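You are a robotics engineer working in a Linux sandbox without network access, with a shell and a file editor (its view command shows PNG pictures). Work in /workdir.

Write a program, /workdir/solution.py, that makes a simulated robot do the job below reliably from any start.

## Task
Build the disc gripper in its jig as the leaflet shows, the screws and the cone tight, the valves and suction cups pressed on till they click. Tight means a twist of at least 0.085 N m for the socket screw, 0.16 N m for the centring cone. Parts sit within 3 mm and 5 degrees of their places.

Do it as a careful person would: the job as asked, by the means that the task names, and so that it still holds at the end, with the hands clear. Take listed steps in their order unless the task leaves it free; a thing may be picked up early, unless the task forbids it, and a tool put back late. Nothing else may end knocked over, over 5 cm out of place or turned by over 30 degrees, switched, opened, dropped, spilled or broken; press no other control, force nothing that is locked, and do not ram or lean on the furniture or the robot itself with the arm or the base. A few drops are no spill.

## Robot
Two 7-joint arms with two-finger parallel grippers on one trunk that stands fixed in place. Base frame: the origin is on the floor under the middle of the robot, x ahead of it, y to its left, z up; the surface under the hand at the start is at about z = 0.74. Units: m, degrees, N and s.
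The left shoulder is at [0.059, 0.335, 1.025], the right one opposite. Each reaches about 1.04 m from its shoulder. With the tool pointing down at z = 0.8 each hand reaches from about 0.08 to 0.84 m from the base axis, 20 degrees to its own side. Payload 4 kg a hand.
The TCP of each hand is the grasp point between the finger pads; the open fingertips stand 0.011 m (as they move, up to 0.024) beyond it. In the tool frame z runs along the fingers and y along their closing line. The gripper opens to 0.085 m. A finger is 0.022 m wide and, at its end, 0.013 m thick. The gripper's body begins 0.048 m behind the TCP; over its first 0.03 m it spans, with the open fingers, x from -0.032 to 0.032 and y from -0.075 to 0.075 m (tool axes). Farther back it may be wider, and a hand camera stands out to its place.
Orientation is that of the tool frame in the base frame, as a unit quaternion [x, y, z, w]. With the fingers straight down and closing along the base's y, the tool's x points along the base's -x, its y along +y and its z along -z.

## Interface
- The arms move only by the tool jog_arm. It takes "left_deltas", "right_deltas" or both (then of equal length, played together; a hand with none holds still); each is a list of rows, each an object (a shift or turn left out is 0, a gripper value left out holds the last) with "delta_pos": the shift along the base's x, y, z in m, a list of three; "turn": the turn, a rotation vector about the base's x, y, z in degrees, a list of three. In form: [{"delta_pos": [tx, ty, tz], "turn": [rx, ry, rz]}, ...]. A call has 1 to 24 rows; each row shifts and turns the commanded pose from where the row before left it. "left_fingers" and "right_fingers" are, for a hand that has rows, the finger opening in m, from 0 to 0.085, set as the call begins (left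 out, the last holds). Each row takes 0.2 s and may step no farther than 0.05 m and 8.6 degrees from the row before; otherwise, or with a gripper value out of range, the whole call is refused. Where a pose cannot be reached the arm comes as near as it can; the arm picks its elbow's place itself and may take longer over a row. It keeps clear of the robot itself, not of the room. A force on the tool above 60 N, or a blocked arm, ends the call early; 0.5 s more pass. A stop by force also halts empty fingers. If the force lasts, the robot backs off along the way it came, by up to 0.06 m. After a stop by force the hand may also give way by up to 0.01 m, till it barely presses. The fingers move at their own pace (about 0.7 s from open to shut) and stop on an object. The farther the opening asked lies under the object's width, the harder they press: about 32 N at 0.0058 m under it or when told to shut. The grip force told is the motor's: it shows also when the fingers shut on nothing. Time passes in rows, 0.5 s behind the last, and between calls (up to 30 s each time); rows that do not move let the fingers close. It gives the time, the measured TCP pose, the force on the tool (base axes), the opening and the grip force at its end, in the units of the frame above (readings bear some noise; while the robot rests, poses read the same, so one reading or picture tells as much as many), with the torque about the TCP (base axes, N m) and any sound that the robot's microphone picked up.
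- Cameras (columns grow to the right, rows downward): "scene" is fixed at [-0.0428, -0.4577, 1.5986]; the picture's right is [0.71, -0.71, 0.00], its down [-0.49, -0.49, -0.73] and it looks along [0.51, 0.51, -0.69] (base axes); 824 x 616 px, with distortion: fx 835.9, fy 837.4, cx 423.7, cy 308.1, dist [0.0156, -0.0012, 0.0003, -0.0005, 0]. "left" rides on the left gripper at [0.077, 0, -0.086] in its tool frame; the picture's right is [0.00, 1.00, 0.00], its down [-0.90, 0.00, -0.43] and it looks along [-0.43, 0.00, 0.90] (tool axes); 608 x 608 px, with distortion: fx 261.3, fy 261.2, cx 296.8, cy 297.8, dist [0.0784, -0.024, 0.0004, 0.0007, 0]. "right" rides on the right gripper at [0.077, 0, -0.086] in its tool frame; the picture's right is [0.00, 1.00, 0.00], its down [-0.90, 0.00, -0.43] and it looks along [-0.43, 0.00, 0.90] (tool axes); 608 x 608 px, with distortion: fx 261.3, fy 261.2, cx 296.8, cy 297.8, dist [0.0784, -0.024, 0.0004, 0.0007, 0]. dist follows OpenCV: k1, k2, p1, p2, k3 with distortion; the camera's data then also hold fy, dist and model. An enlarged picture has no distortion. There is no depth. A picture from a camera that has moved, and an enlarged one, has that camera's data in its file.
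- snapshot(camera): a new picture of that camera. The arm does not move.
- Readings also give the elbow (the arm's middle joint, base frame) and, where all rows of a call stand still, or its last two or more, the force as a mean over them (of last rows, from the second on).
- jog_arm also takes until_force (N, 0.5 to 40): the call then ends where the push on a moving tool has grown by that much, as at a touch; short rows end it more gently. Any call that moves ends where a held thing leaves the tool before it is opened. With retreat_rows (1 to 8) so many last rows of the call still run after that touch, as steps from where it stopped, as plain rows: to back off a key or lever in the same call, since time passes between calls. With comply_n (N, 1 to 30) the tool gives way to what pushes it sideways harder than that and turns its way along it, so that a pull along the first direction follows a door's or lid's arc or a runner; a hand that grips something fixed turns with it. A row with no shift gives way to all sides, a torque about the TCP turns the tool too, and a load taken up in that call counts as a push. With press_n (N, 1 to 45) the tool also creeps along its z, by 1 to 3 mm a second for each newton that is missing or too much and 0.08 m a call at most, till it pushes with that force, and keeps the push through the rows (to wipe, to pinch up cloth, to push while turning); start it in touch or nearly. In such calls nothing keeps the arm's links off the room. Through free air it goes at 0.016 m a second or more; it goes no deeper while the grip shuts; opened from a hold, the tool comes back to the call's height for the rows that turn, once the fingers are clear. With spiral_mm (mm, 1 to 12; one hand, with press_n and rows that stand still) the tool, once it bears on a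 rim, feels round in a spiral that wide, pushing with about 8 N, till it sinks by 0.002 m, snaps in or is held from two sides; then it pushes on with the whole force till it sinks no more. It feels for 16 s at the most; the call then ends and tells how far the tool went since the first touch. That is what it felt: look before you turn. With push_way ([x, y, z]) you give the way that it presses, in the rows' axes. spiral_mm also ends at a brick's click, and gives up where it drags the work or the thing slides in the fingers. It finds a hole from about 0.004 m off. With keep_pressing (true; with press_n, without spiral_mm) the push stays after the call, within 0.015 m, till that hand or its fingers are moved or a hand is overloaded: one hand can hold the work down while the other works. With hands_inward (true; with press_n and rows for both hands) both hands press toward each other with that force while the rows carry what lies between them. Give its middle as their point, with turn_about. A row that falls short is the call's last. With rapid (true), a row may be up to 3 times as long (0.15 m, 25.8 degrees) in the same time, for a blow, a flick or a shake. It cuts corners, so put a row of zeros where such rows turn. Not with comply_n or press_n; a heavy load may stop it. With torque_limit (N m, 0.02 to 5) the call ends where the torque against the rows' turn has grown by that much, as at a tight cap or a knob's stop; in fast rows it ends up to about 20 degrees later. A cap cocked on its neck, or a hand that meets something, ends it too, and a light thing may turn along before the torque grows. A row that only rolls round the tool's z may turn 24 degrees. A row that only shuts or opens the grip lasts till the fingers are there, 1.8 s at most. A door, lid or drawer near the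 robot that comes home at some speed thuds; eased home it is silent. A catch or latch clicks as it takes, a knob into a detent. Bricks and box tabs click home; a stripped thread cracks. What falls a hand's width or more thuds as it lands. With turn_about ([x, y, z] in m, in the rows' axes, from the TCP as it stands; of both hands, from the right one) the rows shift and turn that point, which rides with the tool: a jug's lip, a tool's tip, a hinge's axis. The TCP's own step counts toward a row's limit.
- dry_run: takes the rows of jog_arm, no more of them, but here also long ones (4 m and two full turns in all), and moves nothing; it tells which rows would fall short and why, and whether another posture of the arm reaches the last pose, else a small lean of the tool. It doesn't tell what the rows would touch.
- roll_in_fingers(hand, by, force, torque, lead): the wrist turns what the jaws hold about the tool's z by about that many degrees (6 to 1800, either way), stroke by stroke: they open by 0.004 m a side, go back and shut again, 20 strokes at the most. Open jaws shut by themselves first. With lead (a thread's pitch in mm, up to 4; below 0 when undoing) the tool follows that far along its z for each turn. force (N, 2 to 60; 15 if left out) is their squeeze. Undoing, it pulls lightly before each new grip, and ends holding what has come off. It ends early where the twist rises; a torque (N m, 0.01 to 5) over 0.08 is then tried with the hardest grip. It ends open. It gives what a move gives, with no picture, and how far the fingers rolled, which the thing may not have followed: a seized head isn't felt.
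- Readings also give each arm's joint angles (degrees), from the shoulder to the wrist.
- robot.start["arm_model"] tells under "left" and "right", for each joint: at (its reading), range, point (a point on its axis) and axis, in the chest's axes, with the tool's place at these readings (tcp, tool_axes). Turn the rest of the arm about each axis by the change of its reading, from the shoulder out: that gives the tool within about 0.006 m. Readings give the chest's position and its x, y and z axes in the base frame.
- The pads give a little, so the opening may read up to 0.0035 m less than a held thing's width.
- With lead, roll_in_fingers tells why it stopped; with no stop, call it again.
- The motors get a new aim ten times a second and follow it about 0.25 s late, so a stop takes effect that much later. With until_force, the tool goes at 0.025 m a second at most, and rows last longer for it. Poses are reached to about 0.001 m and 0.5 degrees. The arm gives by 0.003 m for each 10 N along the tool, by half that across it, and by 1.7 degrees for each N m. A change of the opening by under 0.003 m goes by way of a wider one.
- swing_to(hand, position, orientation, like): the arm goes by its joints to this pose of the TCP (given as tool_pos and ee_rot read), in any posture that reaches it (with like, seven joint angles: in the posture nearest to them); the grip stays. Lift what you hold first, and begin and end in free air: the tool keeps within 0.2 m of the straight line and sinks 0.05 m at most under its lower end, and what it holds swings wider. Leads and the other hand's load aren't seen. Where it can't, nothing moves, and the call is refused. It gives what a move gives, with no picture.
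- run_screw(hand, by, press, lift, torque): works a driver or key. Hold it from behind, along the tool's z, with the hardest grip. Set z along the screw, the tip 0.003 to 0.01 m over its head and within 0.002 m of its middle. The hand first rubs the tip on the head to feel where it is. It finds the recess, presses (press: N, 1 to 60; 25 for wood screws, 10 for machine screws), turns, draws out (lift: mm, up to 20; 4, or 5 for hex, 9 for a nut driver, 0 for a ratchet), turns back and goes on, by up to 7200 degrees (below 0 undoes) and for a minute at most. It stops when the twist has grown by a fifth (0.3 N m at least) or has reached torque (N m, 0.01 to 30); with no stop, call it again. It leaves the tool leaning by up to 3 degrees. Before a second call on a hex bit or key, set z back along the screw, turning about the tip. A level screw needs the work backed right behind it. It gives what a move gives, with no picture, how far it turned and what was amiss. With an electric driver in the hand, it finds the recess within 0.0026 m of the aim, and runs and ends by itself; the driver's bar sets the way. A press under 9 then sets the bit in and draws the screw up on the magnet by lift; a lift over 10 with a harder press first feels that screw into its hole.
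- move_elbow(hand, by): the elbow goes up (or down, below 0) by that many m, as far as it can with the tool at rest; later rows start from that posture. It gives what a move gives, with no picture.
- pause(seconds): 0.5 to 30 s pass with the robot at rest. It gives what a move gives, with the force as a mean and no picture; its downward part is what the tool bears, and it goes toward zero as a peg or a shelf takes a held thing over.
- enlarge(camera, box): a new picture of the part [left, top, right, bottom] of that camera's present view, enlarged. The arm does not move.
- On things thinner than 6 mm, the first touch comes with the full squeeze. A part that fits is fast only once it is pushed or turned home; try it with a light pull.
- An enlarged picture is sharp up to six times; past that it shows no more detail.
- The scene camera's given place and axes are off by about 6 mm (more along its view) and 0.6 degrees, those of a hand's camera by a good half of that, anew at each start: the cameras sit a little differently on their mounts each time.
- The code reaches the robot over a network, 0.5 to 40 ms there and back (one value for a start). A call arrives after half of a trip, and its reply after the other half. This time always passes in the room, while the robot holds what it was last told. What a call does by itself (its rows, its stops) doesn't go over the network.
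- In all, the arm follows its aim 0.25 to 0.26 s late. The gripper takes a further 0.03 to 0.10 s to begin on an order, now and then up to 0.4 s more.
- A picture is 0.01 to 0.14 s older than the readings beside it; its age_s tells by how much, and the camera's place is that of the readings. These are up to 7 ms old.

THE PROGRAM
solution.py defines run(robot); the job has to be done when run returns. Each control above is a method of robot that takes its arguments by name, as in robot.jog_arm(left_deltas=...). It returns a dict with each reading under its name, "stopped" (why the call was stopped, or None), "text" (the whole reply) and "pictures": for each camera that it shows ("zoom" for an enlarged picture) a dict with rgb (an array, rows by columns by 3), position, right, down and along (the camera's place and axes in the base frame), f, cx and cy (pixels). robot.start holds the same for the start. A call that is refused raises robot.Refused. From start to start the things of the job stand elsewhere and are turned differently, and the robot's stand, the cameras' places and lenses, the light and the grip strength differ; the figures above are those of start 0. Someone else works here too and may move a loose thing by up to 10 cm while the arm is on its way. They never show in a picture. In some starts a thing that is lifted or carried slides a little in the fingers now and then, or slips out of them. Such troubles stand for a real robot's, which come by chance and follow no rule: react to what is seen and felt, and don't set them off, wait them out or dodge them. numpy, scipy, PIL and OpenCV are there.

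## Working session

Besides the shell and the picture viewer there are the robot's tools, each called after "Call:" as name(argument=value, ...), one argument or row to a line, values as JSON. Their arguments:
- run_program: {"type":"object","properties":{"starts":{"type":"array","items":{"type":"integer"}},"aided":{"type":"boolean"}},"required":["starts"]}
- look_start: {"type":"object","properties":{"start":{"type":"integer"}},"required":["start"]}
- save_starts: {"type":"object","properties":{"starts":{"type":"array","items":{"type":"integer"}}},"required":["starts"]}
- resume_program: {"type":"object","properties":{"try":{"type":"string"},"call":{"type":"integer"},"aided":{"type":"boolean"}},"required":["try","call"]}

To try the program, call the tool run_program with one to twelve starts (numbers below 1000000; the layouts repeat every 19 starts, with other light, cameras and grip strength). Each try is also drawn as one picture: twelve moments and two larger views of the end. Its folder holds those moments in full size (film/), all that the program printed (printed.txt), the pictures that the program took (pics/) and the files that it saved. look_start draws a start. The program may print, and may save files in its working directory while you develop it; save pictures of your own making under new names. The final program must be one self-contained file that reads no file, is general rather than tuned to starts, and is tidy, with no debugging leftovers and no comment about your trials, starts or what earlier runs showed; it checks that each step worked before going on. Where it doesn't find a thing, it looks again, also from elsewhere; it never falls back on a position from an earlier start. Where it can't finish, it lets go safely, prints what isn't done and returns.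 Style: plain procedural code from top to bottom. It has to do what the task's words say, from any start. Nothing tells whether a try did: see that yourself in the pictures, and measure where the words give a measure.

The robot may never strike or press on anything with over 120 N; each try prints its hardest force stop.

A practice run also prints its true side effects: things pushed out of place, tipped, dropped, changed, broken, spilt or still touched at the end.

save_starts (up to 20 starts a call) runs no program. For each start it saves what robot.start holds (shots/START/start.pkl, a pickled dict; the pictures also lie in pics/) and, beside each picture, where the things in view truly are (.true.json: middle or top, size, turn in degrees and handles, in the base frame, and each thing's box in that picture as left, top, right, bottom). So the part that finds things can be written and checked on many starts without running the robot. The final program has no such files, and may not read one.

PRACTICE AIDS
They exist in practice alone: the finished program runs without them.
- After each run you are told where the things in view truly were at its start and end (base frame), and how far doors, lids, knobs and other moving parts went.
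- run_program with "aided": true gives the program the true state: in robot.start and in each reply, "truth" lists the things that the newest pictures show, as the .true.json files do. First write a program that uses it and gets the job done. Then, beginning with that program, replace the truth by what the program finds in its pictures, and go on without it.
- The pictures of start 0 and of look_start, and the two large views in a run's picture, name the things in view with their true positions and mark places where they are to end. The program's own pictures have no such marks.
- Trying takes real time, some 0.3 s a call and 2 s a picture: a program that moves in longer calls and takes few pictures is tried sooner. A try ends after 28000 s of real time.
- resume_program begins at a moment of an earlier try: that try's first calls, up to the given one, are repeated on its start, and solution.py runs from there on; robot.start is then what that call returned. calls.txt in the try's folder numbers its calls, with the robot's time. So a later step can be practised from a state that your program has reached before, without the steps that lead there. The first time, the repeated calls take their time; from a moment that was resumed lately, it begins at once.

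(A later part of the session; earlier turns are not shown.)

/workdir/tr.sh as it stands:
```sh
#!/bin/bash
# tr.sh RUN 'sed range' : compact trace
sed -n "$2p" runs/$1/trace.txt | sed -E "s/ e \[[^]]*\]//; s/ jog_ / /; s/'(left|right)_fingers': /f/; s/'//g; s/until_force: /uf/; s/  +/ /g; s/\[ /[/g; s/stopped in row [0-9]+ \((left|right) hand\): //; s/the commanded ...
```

Call:
run_program(
  starts=[57,58,59,60,61,62,63,64,65,66,67,68],
)

```text
start 57: the program ran to its end; ended at 226 s after 107 calls; force stops 0; side effects: none; picture: runs/028_start57/film.png
truly, at the start (base frame, m): wrist block middle [0.47, 0.121, 0.765], turned -127.0 degrees; cross plate middle [0.603, 0.335, 0.759], turned -65.0 degrees; coil spring middle [0.561, -0.187, 0.751], turned -10.0 degrees; coil spring middle [0.35, -0.256, 0.751], turned -157.0 degrees; coil spring middle [0.601, -0.078, 0.751], turned 79.0 degrees; coil spring middle [0.649, -0.153, 0.751], turned -12.0 degrees; socket screw middle [0.588, -0.17, 0.775], turned -90.0 degrees; socket screw middle [0.588, -0.21, 0.775], turned -90.0 degrees; centring cone middle [0.421, 0.384, 0.764], turned 123.0 degrees; red air valve middle [0.547, 0.186, 0.752], turned 161.0 degrees; red air valve middle [0.389, 0.22, 0.752], turned 163.0 degrees; red air valve middle [0.372, 0.478, 0.752], turned -36.0 degrees; red air valve middle [0.58, -0.005, 0.752], turned -48.0 degrees; suction cup middle [0.593, 0.196, 0.751], turned -33.0 degrees; suction cup middle [0.651, -0.09, 0.751], turned 74.0 degrees; suction cup middle [0.62, 0.037, 0.751], turned 99.0 degrees
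truly, at the end (base frame, m): wrist block middle [0.47, 0.121, 0.765], turned -127.0 degrees; cross plate middle [0.603, 0.335, 0.759], turned -65.0 degrees; coil spring middle [0.561, -0.187, 0.751], turned -10.0 degrees; coil spring middle [0.35, -0.256, 0.751], turned -157.0 degrees; coil spring middle [0.601, -0.078, 0.751], turned 79.0 degrees; coil spring middle [0.649, -0.153, 0.751], turned -12.0 degrees; socket screw middle [0.588, -0.17, 0.775], turned -90.0 degrees; socket screw middle [0.588, -0.21, 0.775], turned -90.0 degrees; centring cone middle [0.421, 0.384, 0.764], turned 123.0 degrees; red air valve middle [0.547, 0.186, 0.752], turned 161.0 degrees; red air valve middle [0.389, 0.22, 0.752], turned 163.0 degrees; red air valve middle [0.372, 0.478, 0.752], turned -36.0 degrees; red air valve middle [0.58, -0.005, 0.752], turned -48.0 degrees; suction cup middle [0.593, 0.196, 0.751], turned -33.0 degrees; suction cup middle [0.651, -0.09, 0.751], turned 74.0 degrees; suction cup middle [0.62, 0.037, 0.751], turned 99.0 degrees
Stopped, as these are not found: spring. Still to do: find the parts; set the block into the jig; set the plate on the block; screw the plate down and put the key back; screw the cone on; press the valves on; set the springs on the posts; press the cups on.

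start 58: the program ran to its end; ended at 1698 s after 556 calls; force stops 0; side effects: none; picture: runs/028_start58/film.png
truly, at the start (base frame, m): wrist block middle [0.541, 0.095, 0.765], turned -26.0 degrees; cross plate middle [0.559, 0.342, 0.759], turned -81.0 degrees; coil spring middle [0.652, -0.447, 0.751], turned -53.0 degrees; coil spring middle [0.523, -0.369, 0.751], turned -37.0 degrees; coil spring middle [0.611, -0.133, 0.751], turned -3.0 degrees; coil spring middle [0.523, -0.15, 0.751], turned 147.0 degrees; socket screw middle [0.688, -0.22, 0.775], turned -90.0 degrees; socket screw middle [0.688, -0.26, 0.775], turned -90.0 degrees; centring cone middle [0.715, 0.002, 0.764], turned 151.0 degrees; red air valve middle [0.463, 0.057, 0.752], turned 48.0 degrees; red air valve middle [0.45, 0.11, 0.752], turned -50.0 degrees; red air valve middle [0.611, 0.043, 0.752], turned -166.0 degrees; red air valve middle [0.686, 0.07, 0.752], turned 94.0 degrees; suction cup middle [0.591, -0.192, 0.751], turned -81.0 degrees; suction cup middle [0.471, -0.153, 0.751], turned 91.0 degrees; suction cup middle [0.656, -0.079, 0.751], turned 69.0 degrees
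truly, at the end (base frame, m): wrist block middle [0.569, -0.028, 0.794], turned -90.0 degrees; cross plate middle [0.571, -0.025, 0.826], turned 180.0 degrees; coil spring middle [0.652, -0.447, 0.751], turned -53.0 degrees; coil spring middle [0.523, -0.369, 0.751], turned -37.0 degrees; coil spring middle [0.611, -0.133, 0.751], turned -3.0 degrees; coil spring middle [0.523, -0.15, 0.751], turned 147.0 degrees; socket screw middle [0.571, -0.045, 0.811], turned -86.0 degrees; socket screw middle [0.57, -0.008, 0.807], turned 58.0 degrees; centring cone middle [0.572, -0.024, 0.838], turned -148.0 degrees; red air valve middle [0.603, -0.057, 0.827], turned 18.0 degrees; red air valve middle [0.522, 0.044, 0.747], turned -141.0 degrees; red air valve middle [0.611, 0.043, 0.752], turned -166.0 degrees; red air valve middle [0.54, 0.007, 0.825], turned -146.0 degrees; suction cup middle [0.591, -0.192, 0.751], turned -81.0 degrees; suction cup middle [0.471, -0.153, 0.751], turned 91.0 degrees; suction cup middle [0.656, -0.079, 0.751], turned 69.0 degrees
Trying again, as the key finds no recess.
Trying again, as the key has shifted in the fingers.
Trying again, as the key needs a fresh grip.
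Trying again, as the valve has slipped from the fingers.
Trying again, as the left arm does not reach [0.52 0.05 0.81].
Trying again, as the left arm does not reach [0.52 0.05 0.81].
Trying again, as the left arm does not reach [0.52 0.05 0.81].
Trying again, as the left arm does not reach [0.52 0.05 0.81].
Trying again, as the left arm does not reach [0.52 0.05 0.81].
Trying again, as the left arm does not reach [0.52 0.05 0.81].
Trying again, as the left arm does not reach [0.52 0.05 0.81].
Trying again, as the valve is not where it was.
Trying again, as the left arm does not reach [0.61 0.05 0.81].
Trying again, as the left arm does not reach [0.61 0.05 0.81].
Stopped, as a step keeps failing. Still to do: press the valves on; set the springs on the posts; press the cups on.

start 59: the program ran to its end; ended at 1315 s after 485 calls; force stops 1, the hardest at 60 N; side effects: none; picture: runs/028_start59/film.png
truly, at the start (base frame, m): wrist block middle [0.379, 0.034, 0.765], turned 84.0 degrees; cross plate middle [0.471, 0.168, 0.759], turned 1.0 degrees; coil spring middle [0.342, -0.072, 0.751], turned -77.0 degrees; coil spring middle [0.626, -0.078, 0.751], turned -41.0 degrees; coil spring middle [0.588, -0.197, 0.751], turned 79.0 degrees; coil spring middle [0.44, -0.533, 0.751], turned -53.0 degrees; socket screw middle [0.588, -0.32, 0.775], turned -90.0 degrees; socket screw middle [0.588, -0.36, 0.775], turned -90.0 degrees; centring cone middle [0.352, -0.211, 0.764], turned -59.0 degrees; red air valve middle [0.532, -0.032, 0.752], turned 64.0 degrees; red air valve middle [0.368, 0.279, 0.752], turned -144.0 degrees; red air valve middle [0.516, -0.09, 0.752], turned -133.0 degrees; red air valve middle [0.445, -0.005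, 0.752], turned 37.0 degrees; suction cup middle [0.444, -0.244, 0.751], turned 89.0 degrees; suction cup middle [0.391, -0.401, 0.751], turned -94.0 degrees; suction cup middle [0.607, -0.142, 0.751], turned 140.0 degrees
truly, at the end (base frame, m): wrist block middle [0.468, -0.13, 0.79], turned 90.0 degrees; cross plate middle [0.468, -0.13, 0.822], turned 0.0 degrees; coil spring middle [0.342, -0.072, 0.751], turned -77.0 degrees; coil spring middle [0.626, -0.078, 0.751], turned -41.0 degrees; coil spring middle [0.588, -0.197, 0.751], turned 79.0 degrees; coil spring middle [0.44, -0.533, 0.751], turned -53.0 degrees; socket screw middle [0.468, -0.111, 0.805], turned -90.0 degrees; socket screw middle [0.468, -0.149, 0.805], turned -174.0 degrees; centring cone middle [0.468, -0.13, 0.835], turned -43.0 degrees; red air valve middle [0.436, -0.162, 0.823], turned 50.0 degrees; red air valve middle [0.436, -0.098, 0.823], turned -8.0 degrees; red air valve middle [0.516, -0.09, 0.752], turned -133.0 degrees; red air valve middle [0.518, 0.051, 0.747], turned 164.0 degrees; suction cup middle [0.444, -0.244, 0.751], turned 89.0 degrees; suction cup middle [0.391, -0.401, 0.751], turned -94.0 degrees; suction cup middle [0.607, -0.142, 0.751], turned 140.0 degrees
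Trying again, as the plate is not where it was.
Trying again, as the key finds no recess.
Trying again, as the right arm does not reach [ 0.52 -0.09  0.81].
Trying again, as the right arm was stopped: stopped in row 4 (right hand): the held thing left the tool; the commanded pose is now the measured one.
Trying again, as the right arm was stopped: stopped in row 4 (right hand): the held thing left the tool; the commanded pose is now the measured one.
Trying again, as the right arm was stopped: stopped in row 4 (right hand): the held thing left the tool; the commanded pose is now the measured one.
Trying again, as the right arm was stopped: stopped in row 4 (right hand): the held thing left the tool; the commanded pose is now the measured one.
Trying again, as the right arm was stopped: stopped in row 4 (right hand): the held thing left the tool; the commanded pose is now the measured one.
Trying again, as the right arm was stopped: stopped in row 3 (right hand): the held thing left the tool; the commanded pose is now the measured one.
Trying again, as the right arm was stopped: stopped in row 3 (right hand): the held thing left the tool; the commanded pose is now the measured one.
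Trying again, as the right arm was stopped: stopped in row 5 (right hand): the force on the tool passed its limit at 60 N (the readings are from after the stop); the commanded pose is now the measured one.
Trying again, as the right arm was stopped: stopped in row 4 (right hand): the held thing left the tool; the commanded pose is now the measured one.
Stopped, as a step keeps failing. Still to do: press the valves on; set the springs on the posts; press the cups on.

start 60: the program ran to its end; ended at 1162 s after 426 calls; force stops 0; side effects: none; picture: runs/028_start60/film.png
truly, at the start (base frame, m): wrist block middle [0.636, -0.101, 0.765], turned 17.0 degrees; cross plate middle [0.611, 0.221, 0.759], turned 91.0 degrees; coil spring middle [0.727, -0.108, 0.751], turned -129.0 degrees; coil spring middle [0.634, -0.19, 0.751], turned -137.0 degrees; coil spring middle [0.62, -0.282, 0.751], turned 90.0 degrees; coil spring middle [0.518, -0.47, 0.751], turned 159.0 degrees; socket screw middle [0.688, -0.27, 0.775], turned -90.0 degrees; socket screw middle [0.688, -0.31, 0.775], turned -90.0 degrees; centring cone middle [0.545, -0.16, 0.764], turned 80.0 degrees; red air valve middle [0.505, 0.233, 0.752], turned -22.0 degrees; red air valve middle [0.613, 0.121, 0.752], turned 45.0 degrees; red air valve middle [0.461, 0.174, 0.752], turned 143.0 degrees; red air valve middle [0.469, 0.013, 0.752], turned 133.0 degrees; suction cup middle [0.509, -0.404, 0.751], turned -101.0 degrees; suction cup middle [0.496, -0.237, 0.751], turned 41.0 degrees; suction cup middle [0.6, 0.024, 0.751], turned 81.0 degrees
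truly, at the end (base frame, m): wrist block middle [0.568, -0.08, 0.79], turned 90.0 degrees; cross plate middle [0.568, -0.08, 0.822], turned 90.0 degrees; coil spring middle [0.727, -0.108, 0.751], turned -129.0 degrees; coil spring middle [0.634, -0.19, 0.751], turned -137.0 degrees; coil spring middle [0.62, -0.282, 0.751], turned 90.0 degrees; coil spring middle [0.518, -0.47, 0.751], turned 159.0 degrees; socket screw middle [0.568, -0.099, 0.805], turned -91.0 degrees; centring cone middle [0.568, -0.08, 0.835], turned -39.0 degrees; red air valve middle [0.484, 0.093, 0.747], turned 102.0 degrees; red air valve middle [0.536, -0.112, 0.823], turned 43.0 degrees; red air valve middle [0.536, -0.048, 0.823], turned -6.0 degrees; red air valve middle [0.469, 0.013, 0.752], turned 133.0 degrees; suction cup middle [0.509, -0.404, 0.751], turned -101.0 degrees; suction cup middle [0.496, -0.237, 0.751], turned 41.0 degrees; suction cup middle [0.6, 0.024, 0.751], turned 81.0 degrees; suction cup middle [0.57, -0.269, 0.751], turned 105.0 degrees
Trying again, as the key has shifted in the fingers.
Trying again, as the valve does not click home.
Trying again, as the valve has shifted in the fingers.
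Trying again, as the valve has shifted in the fingers.
Trying again, as the valve has shifted in the fingers.
Trying again, as the valve has shifted in the fingers.
Trying again, as the valve has shifted in the fingers.
Trying again, as the valve has shifted in the fingers.
Trying again, as the valve has shifted in the fingers.
Trying again, as the valve has shifted in the fingers.
Trying again, as the valve has shifted in the fingers.
Stopped, as a step keeps failing. Still to do: press the valves on; set the springs on the posts; press the cups on.
While clearing the hands, the valve does not stand where it was put.

start 61: the program ran to its end; ended at 1376 s after 499 calls; force stops 0; side effects: none; picture: runs/028_start61/film.png
truly, at the start (base frame, m): wrist block middle [0.411, 0.078, 0.765], turned -28.0 degrees; cross plate middle [0.623, 0.282, 0.759], turned -56.0 degrees; coil spring middle [0.681, -0.062, 0.751], turned -60.0 degrees; coil spring middle [0.476, -0.1, 0.751], turned 105.0 degrees; coil spring middle [0.442, -0.216, 0.751], turned 129.0 degrees; coil spring middle [0.435, -0.14, 0.751], turned -48.0 degrees; socket screw middle [0.638, -0.12, 0.775], turned -90.0 degrees; socket screw middle [0.638, -0.16, 0.775], turned -90.0 degrees; centring cone middle [0.693, 0.039, 0.764], turned 132.0 degrees; red air valve middle [0.474, 0.321, 0.752], turned -25.0 degrees; red air valve middle [0.6, 0.415, 0.752], turned 132.0 degrees; red air valve middle [0.416, 0.254, 0.752], turned 92.0 degrees; red air valve middle [0.582, 0.152, 0.752], turned 89.0 degrees; suction cup middle [0.701, -0.208, 0.751], turned 1.0 degrees; suction cup middle [0.527, -0.234, 0.751], turned 34.0 degrees; suction cup middle [0.386, -0.185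, 0.751], turned -137.0 degrees
truly, at the end (base frame, m): wrist block middle [0.518, 0.07, 0.79], turned -90.0 degrees; cross plate middle [0.518, 0.07, 0.822], turned -90.0 degrees; coil spring middle [0.681, -0.062, 0.751], turned -60.0 degrees; coil spring middle [0.476, -0.1, 0.751], turned 105.0 degrees; coil spring middle [0.442, -0.216, 0.751], turned 129.0 degrees; coil spring middle [0.419, -0.026, 0.747], turned -90.0 degrees; socket screw middle [0.518, 0.089, 0.805], turned -103.0 degrees; socket screw middle [0.518, 0.051, 0.805], turned -101.0 degrees; centring cone middle [0.518, 0.07, 0.835], turned 132.0 degrees; red air valve middle [0.55, 0.102, 0.823], turned -22.0 degrees; red air valve middle [0.487, 0.038, 0.823], turned 130.0 degrees; red air valve middle [0.486, 0.102, 0.823], turned -149.0 degrees; red air valve middle [0.55, 0.038, 0.823], turned -15.0 degrees; suction cup middle [0.701, -0.208, 0.751], turned 1.0 degrees; suction cup middle [0.527, -0.234, 0.751], turned 34.0 degrees; suction cup middle [0.386, -0.185, 0.751], turned -137.0 degrees
Trying again, as the key has shifted in the fingers.
Trying again, as the valve is not where it was.
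Trying again, as the spring has slipped from the fingers.
Trying again, as the spring is not where it was.
Trying again, as the spring is not where it was.
Trying again, as the spring does not go in.
Trying again, as the spring does not go in.
Trying again, as the spring does not go in.
Trying again, as the spring does not go in.
Trying again, as the spring does not go in.
Trying again, as the spring does not go in.
Trying again, as the spring does not go in.
Stopped, as a step keeps failing. Still to do: set the springs on the posts; press the cups on.

start 62: the program ran to its end; ended at 1282 s after 435 calls; force stops 0; side effects: none; picture: runs/028_start62/film.png
truly, at the start (base frame, m): wrist block middle [0.73, 0.129, 0.765], turned -156.0 degrees; cross plate middle [0.638, 0.529, 0.759], turned 73.0 degrees; coil spring middle [0.455, 0.158, 0.751], turned 55.0 degrees; coil spring middle [0.527, 0.037, 0.751], turned -4.0 degrees; coil spring middle [0.498, -0.03, 0.751], turned 139.0 degrees; coil spring middle [0.546, -0.03, 0.751], turned 108.0 degrees; socket screw middle [0.688, -0.07, 0.775], turned -90.0 degrees; socket screw middle [0.688, -0.11, 0.775], turned -90.0 degrees; centring cone middle [0.674, 0.265, 0.764], turned 103.0 degrees; red air valve middle [0.544, 0.336, 0.752], turned 94.0 degrees; red air valve middle [0.444, 0.443, 0.752], turned 40.0 degrees; red air valve middle [0.556, 0.254, 0.752], turned -82.0 degrees; red air valve middle [0.518, 0.1, 0.752], turned 116.0 degrees; suction cup middle [0.673, 0.048, 0.751], turned -25.0 degrees; suction cup middle [0.464, 0.115, 0.751], turned 129.0 degrees; suction cup middle [0.514, -0.232, 0.751], turned -125.0 degrees
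truly, at the end (base frame, m): wrist block middle [0.568, 0.12, 0.79], turned -90.0 degrees; cross plate middle [0.568, 0.12, 0.822], turned 90.0 degrees; coil spring middle [0.455, 0.158, 0.751], turned 55.0 degrees; coil spring middle [0.527, 0.037, 0.751], turned -4.0 degrees; coil spring middle [0.498, -0.03, 0.751], turned 139.0 degrees; coil spring middle [0.546, -0.03, 0.751], turned 108.0 degrees; socket screw middle [0.568, 0.139, 0.805], turned -119.0 degrees; socket screw middle [0.568, 0.101, 0.805], turned 13.0 degrees; centring cone middle [0.568, 0.12, 0.835], turned 103.0 degrees; red air valve middle [0.6, 0.088, 0.823], turned -7.0 degrees; red air valve middle [0.537, 0.088, 0.823], turned -173.0 degrees; red air valve middle [0.536, 0.152, 0.823], turned 173.0 degrees; red air valve middle [0.518, 0.1, 0.752], turned 116.0 degrees; suction cup middle [0.673, 0.048, 0.751], turned -25.0 degrees; suction cup middle [0.464, 0.115, 0.751], turned 129.0 degrees; suction cup middle [0.514, -0.232, 0.751], turned -125.0 degrees
Trying again, as the valve is in the way of the fingers.
Trying again, as the left arm does not reach [0.51 0.1  0.81].
Trying again, as the left arm does not reach [0.51 0.1  0.81].
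Trying again, as the left arm does not reach [0.51 0.1  0.81].
Trying again, as the left arm does not reach [0.51 0.1  0.81].
Trying again, as the left arm does not reach [0.51 0.1  0.81].
Trying again, as the left arm does not reach [0.51 0.1  0.81].
Trying again, as the valve is in the way of the fingers.
Trying again, as the left arm does not reach [0.51 0.1  0.81].
Trying again, as the left arm does not reach [0.51 0.1  0.81].
Stopped, as a step keeps failing. Still to do: press the valves on; set the springs on the posts; press the cups on.

start 63: the program ran to its end; ended at 1510 s after 586 calls; force stops 0; side effects: none; picture: runs/028_start63/film.png
truly, at the start (base frame, m): wrist block middle [0.392, 0.127, 0.765], turned -81.0 degrees; cross plate middle [0.536, 0.253, 0.759], turned 117.0 degrees; coil spring middle [0.581, 0.095, 0.751], turned -134.0 degrees; coil spring middle [0.444, -0.174, 0.751], turned -148.0 degrees; coil spring middle [0.516, -0.412, 0.751], turned 97.0 degrees; coil spring middle [0.534, -0.366, 0.751], turned -72.0 degrees; socket screw middle [0.588, -0.17, 0.775], turned -90.0 degrees; socket screw middle [0.588, -0.21, 0.775], turned -90.0 degrees; centring cone middle [0.39, 0.276, 0.764], turned 115.0 degrees; red air valve middle [0.375, 0.362, 0.752], turned -93.0 degrees; red air valve middle [0.379, 0.217, 0.752], turned 74.0 degrees; red air valve middle [0.35, 0.459, 0.752], turned -18.0 degrees; red air valve middle [0.531, 0.107, 0.752], turned -101.0 degrees; suction cup middle [0.536, -0.08, 0.751], turned -60.0 degrees; suction cup middle [0.47, -0.097, 0.751], turned -168.0 degrees; suction cup middle [0.617, 0.041, 0.751], turned -39.0 degrees
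truly, at the end (base frame, m): wrist block middle [0.468, 0.02, 0.79], turned -90.0 degrees; cross plate middle [0.468, 0.02, 0.822], turned 90.0 degrees; coil spring middle [0.416, 0.072, 0.821], turned -128.0 degrees; coil spring middle [0.52, 0.071, 0.821], turned -126.0 degrees; socket screw middle [0.468, 0.039, 0.805], turned -95.0 degrees; centring cone middle [0.468, 0.02, 0.835], turned 115.0 degrees; red air valve middle [0.436, 0.052, 0.823], turned -146.0 degrees; red air valve middle [0.436, -0.012, 0.823], turned 104.0 degrees; red air valve middle [0.5, 0.052, 0.823], turned -64.0 degrees; red air valve middle [0.499, -0.012, 0.823], turned 139.0 degrees; suction cup middle [0.52, 0.072, 0.844], turned -75.0 degrees; suction cup middle [0.415, -0.032, 0.844], turned -34.0 degrees; suction cup middle [0.416, 0.073, 0.844], turned -38.0 degrees; t-handle hex key middle [0.588, -0.272, 0.822], turned -90.0 degrees; short tonearm middle [0.437, 0.845, 0.772], turned -90.0 degrees
Trying again, as the key has shifted in the fingers.
Trying again, as the key has shifted in the fingers.
Trying again, as the valve is not where it was.
Trying again, as the spring has slipped from the fingers.
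Trying again, as the spring has slipped from the fingers.

start 64: the program ran to its end; ended at 277 s after 100 calls; force stops 0; side effects: none; picture: runs/028_start64/film.png
truly, at the start (base frame, m): wrist block middle [0.606, 0.345, 0.765], turned -121.0 degrees; cross plate middle [0.765, -0.036, 0.759], turned 1.0 degrees; coil spring middle [0.569, -0.184, 0.751], turned 152.0 degrees; coil spring middle [0.577, -0.503, 0.751], turned 171.0 degrees; coil spring middle [0.485, -0.054, 0.751], turned 125.0 degrees; coil spring middle [0.542, -0.133, 0.751], turned 138.0 degrees; socket screw middle [0.738, -0.27, 0.775], turned -90.0 degrees; socket screw middle [0.738, -0.31, 0.775], turned -90.0 degrees; centring cone middle [0.691, 0.101, 0.764], turned -142.0 degrees; red air valve middle [0.487, 0.237, 0.752], turned -90.0 degrees; red air valve middle [0.74, 0.094, 0.752], turned 5.0 degrees; red air valve middle [0.615, 0.098, 0.752], turned -98.0 degrees; red air valve middle [0.588, 0.264, 0.752], turned 24.0 degrees; suction cup middle [0.532, -0.293, 0.751], turned -23.0 degrees; suction cup middle [0.735, -0.199, 0.751], turned -128.0 degrees; suction cup middle [0.585, -0.406, 0.751], turned 30.0 degrees
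truly, at the end (base frame, m): wrist block middle [0.618, -0.08, 0.79], turned -90.0 degrees; cross plate middle [0.707, -0.024, 0.781], turned -33.0 degrees; coil spring middle [0.569, -0.184, 0.751], turned 152.0 degrees; coil spring middle [0.577, -0.503, 0.751], turned 171.0 degrees; coil spring middle [0.485, -0.054, 0.751], turned 125.0 degrees; coil spring middle [0.542, -0.133, 0.751], turned 138.0 degrees; socket screw middle [0.738, -0.27, 0.775], turned -90.0 degrees; socket screw middle [0.738, -0.31, 0.775], turned -90.0 degrees; centring cone middle [0.691, 0.101, 0.764], turned -142.0 degrees; red air valve middle [0.487, 0.237, 0.752], turned -90.0 degrees; red air valve middle [0.74, 0.094, 0.752], turned 5.0 degrees; red air valve middle [0.615, 0.098, 0.752], turned -98.0 degrees; red air valve middle [0.588, 0.264, 0.752], turned 24.0 degrees; suction cup middle [0.532, -0.293, 0.751], turned -23.0 degrees; suction cup middle [0.735, -0.199, 0.751], turned -128.0 degrees; suction cup middle [0.585, -0.406, 0.751], turned 30.0 degrees
Trying again, as the plate has slipped from the fingers.
Trying again, as the plate is not where it was.
Trying again, as the plate is not where it was.
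Trying again, as the plate is not where it was.
Trying again, as the plate is not where it was.
Trying again, as the plate is not where it was.
Trying again, as the plate is not where it was.
Trying again, as the plate is not where it was.
Trying again, as the plate is not where it was.
Trying again, as the plate is not where it was.
Stopped, as a step keeps failing. Still to do: set the plate on the block; screw the plate down and put the key back; screw the cone on; press the valves on; set the springs on the posts; press the cups on.

start 65: the program ran to its end; ended at 215 s after 109 calls; force stops 0; side effects: none; picture: runs/028_start65/film.png
truly, at the start (base frame, m): wrist block middle [0.573, 0.141, 0.765], turned -123.0 degrees; cross plate middle [0.616, 0.287, 0.759], turned -5.0 degrees; coil spring middle [0.621, -0.044, 0.751], turned 31.0 degrees; coil spring middle [0.499, -0.14, 0.751], turned 61.0 degrees; coil spring middle [0.442, -0.1, 0.751], turned -104.0 degrees; coil spring middle [0.382, -0.122, 0.751], turned 56.0 degrees; socket screw middle [0.638, -0.17, 0.775], turned -90.0 degrees; socket screw middle [0.638, -0.21, 0.775], turned -90.0 degrees; centring cone middle [0.62, -0.093, 0.764], turned 106.0 degrees; red air valve middle [0.38, 0.309, 0.752], turned 74.0 degrees; red air valve middle [0.524, 0.307, 0.752], turned -90.0 degrees; red air valve middle [0.387, 0.379, 0.752], turned 84.0 degrees; red air valve middle [0.684, 0.014, 0.752], turned 54.0 degrees; suction cup middle [0.399, 0.106, 0.751], turned -151.0 degrees; suction cup middle [0.426, -0.276, 0.751], turned 124.0 degrees; suction cup middle [0.616, 0.06, 0.751], turned -141.0 degrees
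truly, at the end (base frame, m): wrist block middle [0.518, 0.02, 0.79], turned -90.0 degrees; cross plate middle [0.616, 0.287, 0.759], turned -5.0 degrees; coil spring middle [0.621, -0.044, 0.751], turned 31.0 degrees; coil spring middle [0.499, -0.14, 0.751], turned 61.0 degrees; coil spring middle [0.442, -0.1, 0.751], turned -104.0 degrees; coil spring middle [0.382, -0.122, 0.751], turned 56.0 degrees; socket screw middle [0.638, -0.17, 0.775], turned -90.0 degrees; socket screw middle [0.638, -0.21, 0.775], turned -90.0 degrees; centring cone middle [0.62, -0.093, 0.764], turned 106.0 degrees; red air valve middle [0.38, 0.309, 0.752], turned 74.0 degrees; red air valve middle [0.524, 0.307, 0.752], turned -90.0 degrees; red air valve middle [0.387, 0.379, 0.752], turned 84.0 degrees; red air valve middle [0.684, 0.014, 0.752], turned 54.0 degrees; suction cup middle [0.399, 0.106, 0.751], turned -151.0 degrees; suction cup middle [0.426, -0.276, 0.751], turned 124.0 degrees; suction cup middle [0.616, 0.06, 0.751], turned -141.0 degrees
Trying again, as the block does not stand where it was put.
Stopped, as these are not found: block. Still to do: set the block into the jig; set the plate on the block; screw the plate down and put the key back; screw the cone on; press the valves on; set the springs on the posts; press the cups on.

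start 66: the program ran to its end; ended at 1397 s after 490 calls; force stops 0; side effects: none; picture: runs/028_start66/film.png
truly, at the start (base frame, m): wrist block middle [0.47, 0.16, 0.765], turned -58.0 degrees; cross plate middle [0.6, 0.16, 0.759], turned -175.0 degrees; coil spring middle [0.513, -0.074, 0.751], turned -128.0 degrees; coil spring middle [0.779, -0.054, 0.751], turned -105.0 degrees; coil spring middle [0.461, -0.269, 0.751], turned -101.0 degrees; coil spring middle [0.728, -0.072, 0.751], turned -91.0 degrees; socket screw middle [0.688, -0.22, 0.775], turned -90.0 degrees; socket screw middle [0.688, -0.26, 0.775], turned -90.0 degrees; centring cone middle [0.531, -0.191, 0.764], turned -137.0 degrees; red air valve middle [0.459, 0.281, 0.752], turned -74.0 degrees; red air valve middle [0.606, 0.436, 0.752], turned 7.0 degrees; red air valve middle [0.504, 0.34, 0.752], turned 69.0 degrees; red air valve middle [0.648, 0.301, 0.752], turned -165.0 degrees; suction cup middle [0.635, -0.09, 0.751], turned 93.0 degrees; suction cup middle [0.729, -0.127, 0.751], turned 7.0 degrees; suction cup middle [0.462, -0.06, 0.751], turned 106.0 degrees
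truly, at the end (base frame, m): wrist block middle [0.568, -0.03, 0.79], turned -90.0 degrees; cross plate middle [0.568, -0.03, 0.822], turned -180.0 degrees; coil spring middle [0.513, -0.074, 0.751], turned -128.0 degrees; coil spring middle [0.62, -0.082, 0.821], turned 123.0 degrees; coil spring middle [0.62, 0.023, 0.821], turned -52.0 degrees; coil spring middle [0.515, 0.022, 0.821], turned -99.0 degrees; socket screw middle [0.568, -0.049, 0.805], turned -77.0 degrees; centring cone middle [0.568, -0.03, 0.835], turned -138.0 degrees; red air valve middle [0.6, -0.061, 0.823], turned -77.0 degrees; red air valve middle [0.6, 0.002, 0.823], turned 174.0 degrees; red air valve middle [0.536, 0.002, 0.823], turned 39.0 degrees; red air valve middle [0.536, -0.061, 0.823], turned -163.0 degrees; suction cup middle [0.635, -0.09, 0.751], turned 93.0 degrees; suction cup middle [0.729, -0.127, 0.751], turned 7.0 degrees; suction cup middle [0.462, -0.06, 0.751], turned 106.0 degrees; suction cup middle [0.611, -0.406, 0.751], turned 10.0 degrees
Trying again, as the valve is not where it was.
Trying again, as the right arm was stopped: stopped in row 3 (right hand): the held thing left the tool; the commanded pose is now the measured one.
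Trying again, as the right arm does not reach [ 0.51 -0.07  0.81].
Trying again, as the right arm does not reach [ 0.51 -0.07  0.81].
Trying again, as the right arm was stopped: stopped in row 3 (right hand): the held thing left the tool; the commanded pose is now the measured one.
Trying again, as the right arm was stopped: stopped in row 3 (right hand): the held thing left the tool; the commanded pose is now the measured one.
Trying again, as the right arm does not reach [ 0.51 -0.07  0.81].
Trying again, as the right arm does not reach [ 0.51 -0.07  0.81].
Trying again, as the right arm does not reach [ 0.51 -0.07  0.81].
Trying again, as the right arm does not reach [ 0.51 -0.07  0.81].
Trying again, as the right arm does not reach [ 0.51 -0.07  0.81].
Stopped, as a step keeps failing. Still to do: set the springs on the posts; press the cups on.

start 67: the program ran to its end; ended at 1357 s after 509 calls; force stops 0; side effects: none; picture: runs/028_start67/film.png
truly, at the start (base frame, m): wrist block middle [0.476, 0.163, 0.765], turned -93.0 degrees; cross plate middle [0.592, -0.03, 0.759], turned 10.0 degrees; coil spring middle [0.379, 0.167, 0.751], turned 126.0 degrees; coil spring middle [0.569, 0.107, 0.751], turned 92.0 degrees; coil spring middle [0.45, -0.183, 0.751], turned 14.0 degrees; coil spring middle [0.357, -0.048, 0.751], turned -161.0 degrees; socket screw middle [0.588, -0.17, 0.775], turned -90.0 degrees; socket screw middle [0.588, -0.21, 0.775], turned -90.0 degrees; centring cone middle [0.497, -0.145, 0.764], turned 86.0 degrees; red air valve middle [0.442, 0.311, 0.752], turned -28.0 degrees; red air valve middle [0.398, 0.006, 0.752], turned -98.0 degrees; red air valve middle [0.511, 0.254, 0.752], turned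 5.0 degrees; red air valve middle [0.314, 0.116, 0.752], turned 109.0 degrees; suction cup middle [0.342, -0.169, 0.751], turned -125.0 degrees; suction cup middle [0.39, 0.089, 0.751], turned -171.0 degrees; suction cup middle [0.397, -0.173, 0.751], turned -63.0 degrees
truly, at the end (base frame, m): wrist block middle [0.468, 0.02, 0.79], turned -89.0 degrees; cross plate middle [0.468, 0.02, 0.822], turned 0.0 degrees; coil spring middle [0.417, 0.073, 0.821], turned 102.0 degrees; coil spring middle [0.52, -0.032, 0.821], turned 80.0 degrees; coil spring middle [0.52, 0.072, 0.821], turned 54.0 degrees; coil spring middle [0.416, -0.031, 0.821], turned -145.0 degrees; socket screw middle [0.468, 0.001, 0.805], turned -93.0 degrees; centring cone middle [0.468, 0.02, 0.835], turned 86.0 degrees; red air valve middle [0.437, 0.052, 0.823], turned -79.0 degrees; red air valve middle [0.5, -0.012, 0.823], turned -143.0 degrees; red air valve middle [0.5, 0.052, 0.823], turned 20.0 degrees; red air valve middle [0.436, -0.011, 0.823], turned 110.0 degrees; suction cup middle [0.416, 0.073, 0.844], turned -120.0 degrees; suction cup middle [0.416, -0.032, 0.844], turned 145.0 degrees; suction cup middle [0.521, 0.072, 0.844], turned -63.0 degrees; suction cup middle [0.52, -0.032, 0.844], turned 8.0 degrees

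start 68: the program ran to its end; ended at 1431 s after 540 calls; force stops 0; side effects: none; picture: runs/028_start68/film.png
truly, at the start (base frame, m): wrist block middle [0.543, -0.012, 0.765], turned 108.0 degrees; cross plate middle [0.559, 0.445, 0.759], turned 102.0 degrees; coil spring middle [0.403, -0.26, 0.751], turned 105.0 degrees; coil spring middle [0.492, -0.139, 0.751], turned 97.0 degrees; coil spring middle [0.658, -0.06, 0.751], turned 139.0 degrees; coil spring middle [0.633, 0.032, 0.751], turned -78.0 degrees; socket screw middle [0.588, -0.12, 0.775], turned -90.0 degrees; socket screw middle [0.588, -0.16, 0.775], turned -90.0 degrees; centring cone middle [0.606, 0.137, 0.764], turned 41.0 degrees; red air valve middle [0.473, 0.308, 0.752], turned -136.0 degrees; red air valve middle [0.437, 0.174, 0.752], turned -130.0 degrees; red air valve middle [0.367, 0.012, 0.752], turned -169.0 degrees; red air valve middle [0.563, 0.206, 0.752], turned 9.0 degrees; suction cup middle [0.337, 0.2, 0.751], turned -77.0 degrees; suction cup middle [0.356, -0.085, 0.751], turned -54.0 degrees; suction cup middle [0.412, -0.139, 0.751], turned 36.0 degrees
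truly, at the end (base frame, m): wrist block middle [0.468, 0.07, 0.79], turned 90.0 degrees; cross plate middle [0.468, 0.07, 0.822], turned 0.0 degrees; coil spring middle [0.52, 0.019, 0.821], turned 105.0 degrees; coil spring middle [0.52, 0.123, 0.821], turned 129.0 degrees; coil spring middle [0.416, 0.122, 0.821], turned -81.0 degrees; socket screw middle [0.468, 0.051, 0.805], turned -154.0 degrees; centring cone middle [0.468, 0.07, 0.835], turned 56.0 degrees; red air valve middle [0.5, 0.102, 0.823], turned 31.0 degrees; red air valve middle [0.436, 0.102, 0.823], turned 169.0 degrees; red air valve middle [0.436, 0.038, 0.823], turned 69.0 degrees; red air valve middle [0.5, 0.039, 0.823], turned 130.0 degrees; suction cup middle [0.52, 0.123, 0.844], turned -78.0 degrees; suction cup middle [0.521, 0.018, 0.844], turned 150.0 degrees
Trying again, as the spring does not go in.
```

```bash
cd /workdir
for s in 58 61 63 64; do grep -n -B3 "slipped" runs/028_start$s/trace.txt | sed -E "s/ e \[[^]]*\]//; s/ T \[[^]]*\]//; s/ jog_ / /; s/  +/ /g; s/the commanded pose.*//" | cut -c1-150; done; python3 rep.py 028_start62 028_start66 028_start59 | cut -c1-420 | grep -v "^  !!.*\(does not reach\|was stopped\)"
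```

```text
485-#434 1141.7 l [450.4 109.6 769.7] y30 F [0.5, 0.3, 0.9] o 0.0274 0.0 
486-#435 1143.6 l {'left_fingers': 0.0} [450.4 109.6 769.7] y30 F [0.6, 0.0, 0.6] o 0.0149 21.2 
487-#436 1145.4 l [450.4 109.6 814.7] y30 F [-0.5, 0.1, -0.4] o 0.0149 22.0 
488:!! TROUBLE the valve has slipped from the fingers
464-#411 1129.8 r [423.2 147.2 894.3] y-210 F [1.0, 0.1, -0.1] o 0.0134 20.4 
465- grip spring 109 [-0.4 -0. -0.2 -0. -2. 0. ] [ 0.5 -0. 26.6] 0.7 
466- measure plate 110 [-1.4 1.3 -1.9 0. 0. 0.3] [517.4 70.5 802.4] 0.95 
467:!! TROUBLE the spring has slipped from the fingers
518-#460 1237.0 r [ 533.2 -365. 768. ] y-270 F [-1.0, 0.2, 0.6] o 0.0263 0.1 
519-#461 1239.0 r {'right_fingers': 0.0} [ 533.2 -365. 768. ] y-270 F [-0.8, 0.4, 0.0] o 0.0132 36.6 
520-#462 1240.7 r [ 533.2 -365. 813. ] y-270 F [0.4, 0.5, -0.6] o 0.0132 37.0 
521:!! TROUBLE the spring has slipped from the fingers
--
552-#490 1299.9 r [ 493.1 -248.1 768.7] y-45 F [-0.1, -0.7, -0.8] o 0.0266 0.1 
553-#491 1301.8 r {'right_fingers': 0.0} [ 493.1 -248.1 768.7] y-45 F [0.2, 0.5, 0.3] o 0.0141 36.3 
554-#492 1303.5 r [ 493.1 -248.1 813.7] y-45 F [1.0, 0.2, 0.5] o 0.0141 37.6 
555:!! TROUBLE the spring has slipped from the fingers
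52-#48 118.6 r {'until_force': 6} [762. -35.3 761.9] y-179 F [0.6, 0.9, -0.7] o 0.0816 0.2 
53-#49 120.5 r {'right_fingers': 0.0} [762. -35.3 761.9] y-179 F [0.0, -0.3, 0.5] o 0.0682 25.6 
54-#50 122.2 r [762. -35.3 806.9] y-179 F [-0.3, 0.8, -2.7] o 0.0682 25.2 
55:!! TROUBLE the plate has slipped from the fingers
028_start62 t=1281.8 scans 13 strokes 16/16 OOR#7 SWING#9 |block |plate |screw spiral |(r,room 1.8,3.6,lean 12) gscrew:25[0.1,-0.4,-2.3,1.1,-1.9,-0.0]0.9 spiral |key mkey:28[-4.1,-2.9,0.1]0.91 handle_72_[_-1.16___0.08_100.94]_UNSEEN |cone |valve | | spiral |(l,room -8.1,3.4,lean 24) |(l,room -8.1,38.4,lean 24) 
  !!#371 1076.4 the valve is in the way of the fingers |(l,room -7.0,3.4,lean 24) |(l,room -7.0,38.4,lean 24) SWING#379 SWING#382 
  !!#416 1225.0 the valve is in the way of the fingers |(l,room -6.9,3.4,lean 24) |(l,room -6.9,38.4,lean 24) SWING#424 SWING#427 
   low: mscrew=0.58
028_start66 t=1397.4 scans 11 strokes 16/16 |block mblock:11[3.6,-1.6,-4.3]0.94 gblock:12[0.9,0.1,-5.6,-0.3,-0.3,0.5]0.9 mjig:13[0.4,-2.4,-5.2]0.78 spiral mblock:14[0.4,1.7,4.9]0.92 |plate mplate:17[3.1,2.0,-3.4]0.92 gplate:18[2.2,-0.1,-3.4,0.0,-0.2,0.2]0.9 mblock:19[1.9,-0.1,3.8]0.9 mplate:20[2.0,-1.1,-4.1]0.92 mblock:21[2.2,1.3,-1.3]0.41 UNSEEN |screw spiral |(r,room 2.9,4.6,lean 12) spiral |key mkey:31[-5.6,-2.1,-
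  !!#305 901.7 the valve is not where it was | SWING#312 | mvalve:87[3.9,-0.1,-3.8]0.97 gvalve:88[-0.0,0.1,2.7,-0.5,-0.0,-0.0]0.95 | mvalve:91[1.5,-3.1,-3.3]0.89 mvalve:94[0.1,-0.4,-4.7]0.92 | spiral |spring | |(r,room 5.9,3.9,lean 12) gspring:108[-0.4,-0.0,2.4,0.1,0.5,-0.0]0.81 |(r,room -1.3,2.8,lean 24) |(r,room -1.3,41.5,lean 24) SWING#437 
   low: mblock=0.41 mkey=0.39 mvalve=0.0 mspring=0.63
028_start59 t=1314.5 scans 13 strokes 16/28 |block mjig:15[-0.1,3.4,1.9]0.73 |plate mplate:17[-7.2,1.4,-0.8]0.09 UNSEEN 
  !!#48 114.5 the plate is not where it was | |screw spiral |(r,room 2.9,4.6,lean 12) spiral |key mkey:31[-2.3,-4.9,4.3]0.84 
  !!#146 342.5 the key finds no recess |cone |valve | | spiral |(r,room -9.0,3.4,lean 24) |(r,room -9.0,26.0,lean 24) SWING#449 HEARD(pop)#452 SWING#453 
   low: mplate=0.09
```

```bash
cd /workdir && grep -h calib runs/028_start*/trace.txt | tr '\n' ';' | sed 's/  */ /g; s/calib//g'; echo; W=170 ./tr.sh 028_start65 "1,400" | grep -A22 "^== block" | tail -18; W=170 ./tr.sh 028_start58 "1,400" | grep -A22 "^== block" | tail -15; grep "scan" runs/028_start57/trace.txt | head -10 | cut -c1-200
```

```text
  True 0.97 [-1.6 0.6 3.1 -0.1 -0.2 0.3];  True 0.97 [ 1. -2.2 1.7 -0.2 -0.2 -0.4];  True 0.97 [ 2. 0.3 -3.2 -0.3 -0.4 -0.4];  True 0.98 [-2.3 -0.5 1.4 -0. -0.2 -0. ];  True 0.98 [ 6.8 -2. -2.2 0.2 -0.4 0.1];  True 0.97 [-1.4 1.7 -5.6 -0.1 -0.2 0.1];  True 0.98 [-1.3 2.7 -4.6 -0.2 0. 0. ];  True 0.99 [-0.1 -0.9 3.6 -0.2 0.4 -0.1];  True 0.97 [ 2.1 0.6 -5.7 -0. -0.5 0.2];  True 0.99 [ 2.9 -0.4 -4.3 0.2 -0.4 -0.2];  True 0.97 [-0.1 -1.6 -0.6 -0.3 -0.1 -0.1];  True 0.98 [ 0.3 -2.3 1.6 0.1 0.2 -0.3];  True 0.98 [ 0.5 0.4 0. 0.2 -0.2 -0.6];  True 0.99 [-0.6 -1.4 1.3 0. -0.1 0.2];  True 0.98 [-1.7 0.7 -0. 0.1 -0.5 -0.2];  True 0.99 [-4.6 -1.8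 2.2 -0.2 -0.6 0.3];  True 0.97 [ 3.9 -1. -3.7 0. -0.3 0.1];  True 0.98 [-0.7 -0.4 3.9 -0.3 0.5 0.2];  True 0.97 [ 1. 1.1 -9.4 -0.2 -0.4 0. ];  True 0.98 [ 1.8 0.9 -0.5 0. 0.2 -0.2];  True 0.96 [ 3. 3.8 -0.8 -0.4 -0.4 -0.1];  True 0.98 [ 1.5 -3. 6. 0.2 0.3 -0. ];  True 0.97 [ 0. -0.3 -4.1 0. -0.3 -0. ];  True 0.97 [ 0. -3.6 0.8 0.1 -0.1 0.1];
#35 91.7 l {uf6} [572.5 140. 779.2] y-3 F [0.1, -0.5, 0.5] o 0.0693 0.1 
#36 93.4 l {f0.0} [572.5 140. 779.2] y-3 F [-0.2, 1.1, -0.6] o 0.0558 36.4 
#37 95.1 l [572.5 140. 824.2] y-3 F [0.9, 0.4, -2.4] o 0.0558 37.0 
#38 97.9 l [548.8 38.7 861.9] y30 F [1.2, -0.5, -1.9] o 0.0558 36.1 
 grip block 12 [-0.2 -0.1 -0.9 0.1 -0. 0.3] [-0.2 -0.1 40.1] 0.86 
 measure jig 13 [0.4 -1.6 -2.7 0.2 0. 0. ] [517.3 19.6 737.3] 0.75 
#41 103.5 l [517.6 18.9 827.1] y31 F [0.6, -0.5, -2.3] o 0.0558 36.3 
#42 107.3 l {uf8} [517.2 19.3 805.3] y31 F [0.3, -0.5, -0.3] o 0.0558 37.1 [TOUCH]
 depth [0. 0. 2.9 -0. -0. 0. ]
#43 109.0 l {f0.064} [517.2 19.3 805.3] y31 F [-1.0, -0.5, -0.6] o 0.0641 0.1 
#44 110.7 l [517.2 19.3 850.3] y31 F [-0.7, 0.7, 0.1] o 0.0641 0.2 
 measure block 14 [0.4 1.3 3. -0.1 -0. -0.1] [517.7 20.8 765.3] 0.88 
#46 113.6 l [517.1 19.6 864.9] y81 F [-0.1, 0.5, 0.5] o 0.0641 0.0 
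 measure jig 15 [0.3 0.6 -1.6 -0. -0. -0.2] [517.6 20.2 735.7] 0.59 
 measure block 16 [-0.1 -0.9 4.5 -0.1 0. 0.5] [517.5 19.3 765.1] 0.88 
#49 118.2 l [516.9 20.3 879.7] y131 F [0.9, 0.4, -0.1] o 0.0641 0.2 
 measure jig 17 [-0. -0.6 0.6 -0.2 0.1 0.1] [517.6 19.6 736.3] 0.71 
 measure block 18 [0.8 -0.1 3.1 0.1 -0.1 0.5] [518.4 19.5 764.4] 0.9 
 grip block 13 [0.4 -0.1 0.5 0.3 0.3 -0.1] [0.4 -0.1 41.5] 0.89 
 measure jig 14 [-0.4 -0.4 -1.5 0.1 0. 0.1] [568.5 -29.3 738.5] 0.74 
#40 92.3 l [568.4 -28.4 830. ] y150 F [-0.7, 0.7, -1.9] o 0.0556 21.8 
#41 96.1 l {uf8} [568.4 -29.2 806.4] y150 F [-0.5, 0.6, -0.5] o 0.0556 21.7 [TOUCH]
 depth [0. 0. 1.3 -0. -0. -0. ]
#42 97.9 l {f0.064} [568.4 -29.2 806.4] y150 F [-0.1, 0.5, 0.1] o 0.0638 0.0 
#43 99.6 l [568.4 -29.2 851.4] y150 F [-0.5, -1.0, -0.3] o 0.0638 0.1 
 measure block 15 [-0.7 -0.2 1.2 0. 0.1 0.1] [567.8 -29.5 764.7] 0.95 
CHECKPOINT plate 44
== plate (left, 50.0, 28.1, 0) 0.1
#45 103.5 l {f0.081} [555.4 341.5 804. ] y96 F [-0.2, -0.6, -1.0] o 0.0813 0.0 
 measure plate 16 [2.5 0.1 0.1 -0. 0. 2.2] [558.8 342.3 740.1] 0.93 
#47 106.1 l [558.8 342.3 804. ] y99 F [-0.9, -0.3, 0.1] o 0.0813 0.1 
#48 108.4 l {uf6} [559.3 341.9 759.7] y99 F [0.0, 0.4, 0.0] o 0.0813 0.1 
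#49 110.1 l {f0.0} [559.3 341.9 759.7] y99 F [-1.5, 0.6, 0.5] o 0.0679 21.8 
  scan 0 1.2 + [('cone', 420, 384), ('valve', 371, 478)] - [] cut 1
  scan 1 0.2 + [] - [] cut 1
  scan 2 5.5 + [('plate', 603, 335), ('cup', 593, 196), ('valve', 547, 185)] - [] cut 1
  scan 3 1.4 + [('block', 470, 121), ('valve', 387, 219)] - [] cut 2
  scan 4 4.8 + [('jig', 467, 20)] - [] cut 3
  scan 5 2.6 + [('cup', 652, -89), ('cup', 622, 38), ('spring', 650, -152), ('valve', 579, -4), ('spring', 601, -77)] - [] cut 1
  scan 6 5.1 + [('rack', 588, -274), ('key', 588, -274), ('screw', 588, -210), ('screw', 588, -170), ('cup', 822, -216)] - [] cut 0
  scan 7 1.3 + [('cup', 464, -405), ('spring', 349, -255)] - [] cut 2
  scan 8 0.3 + [] - [] cut 3
  scan 9 0.3 + [] - [] cut 0
```

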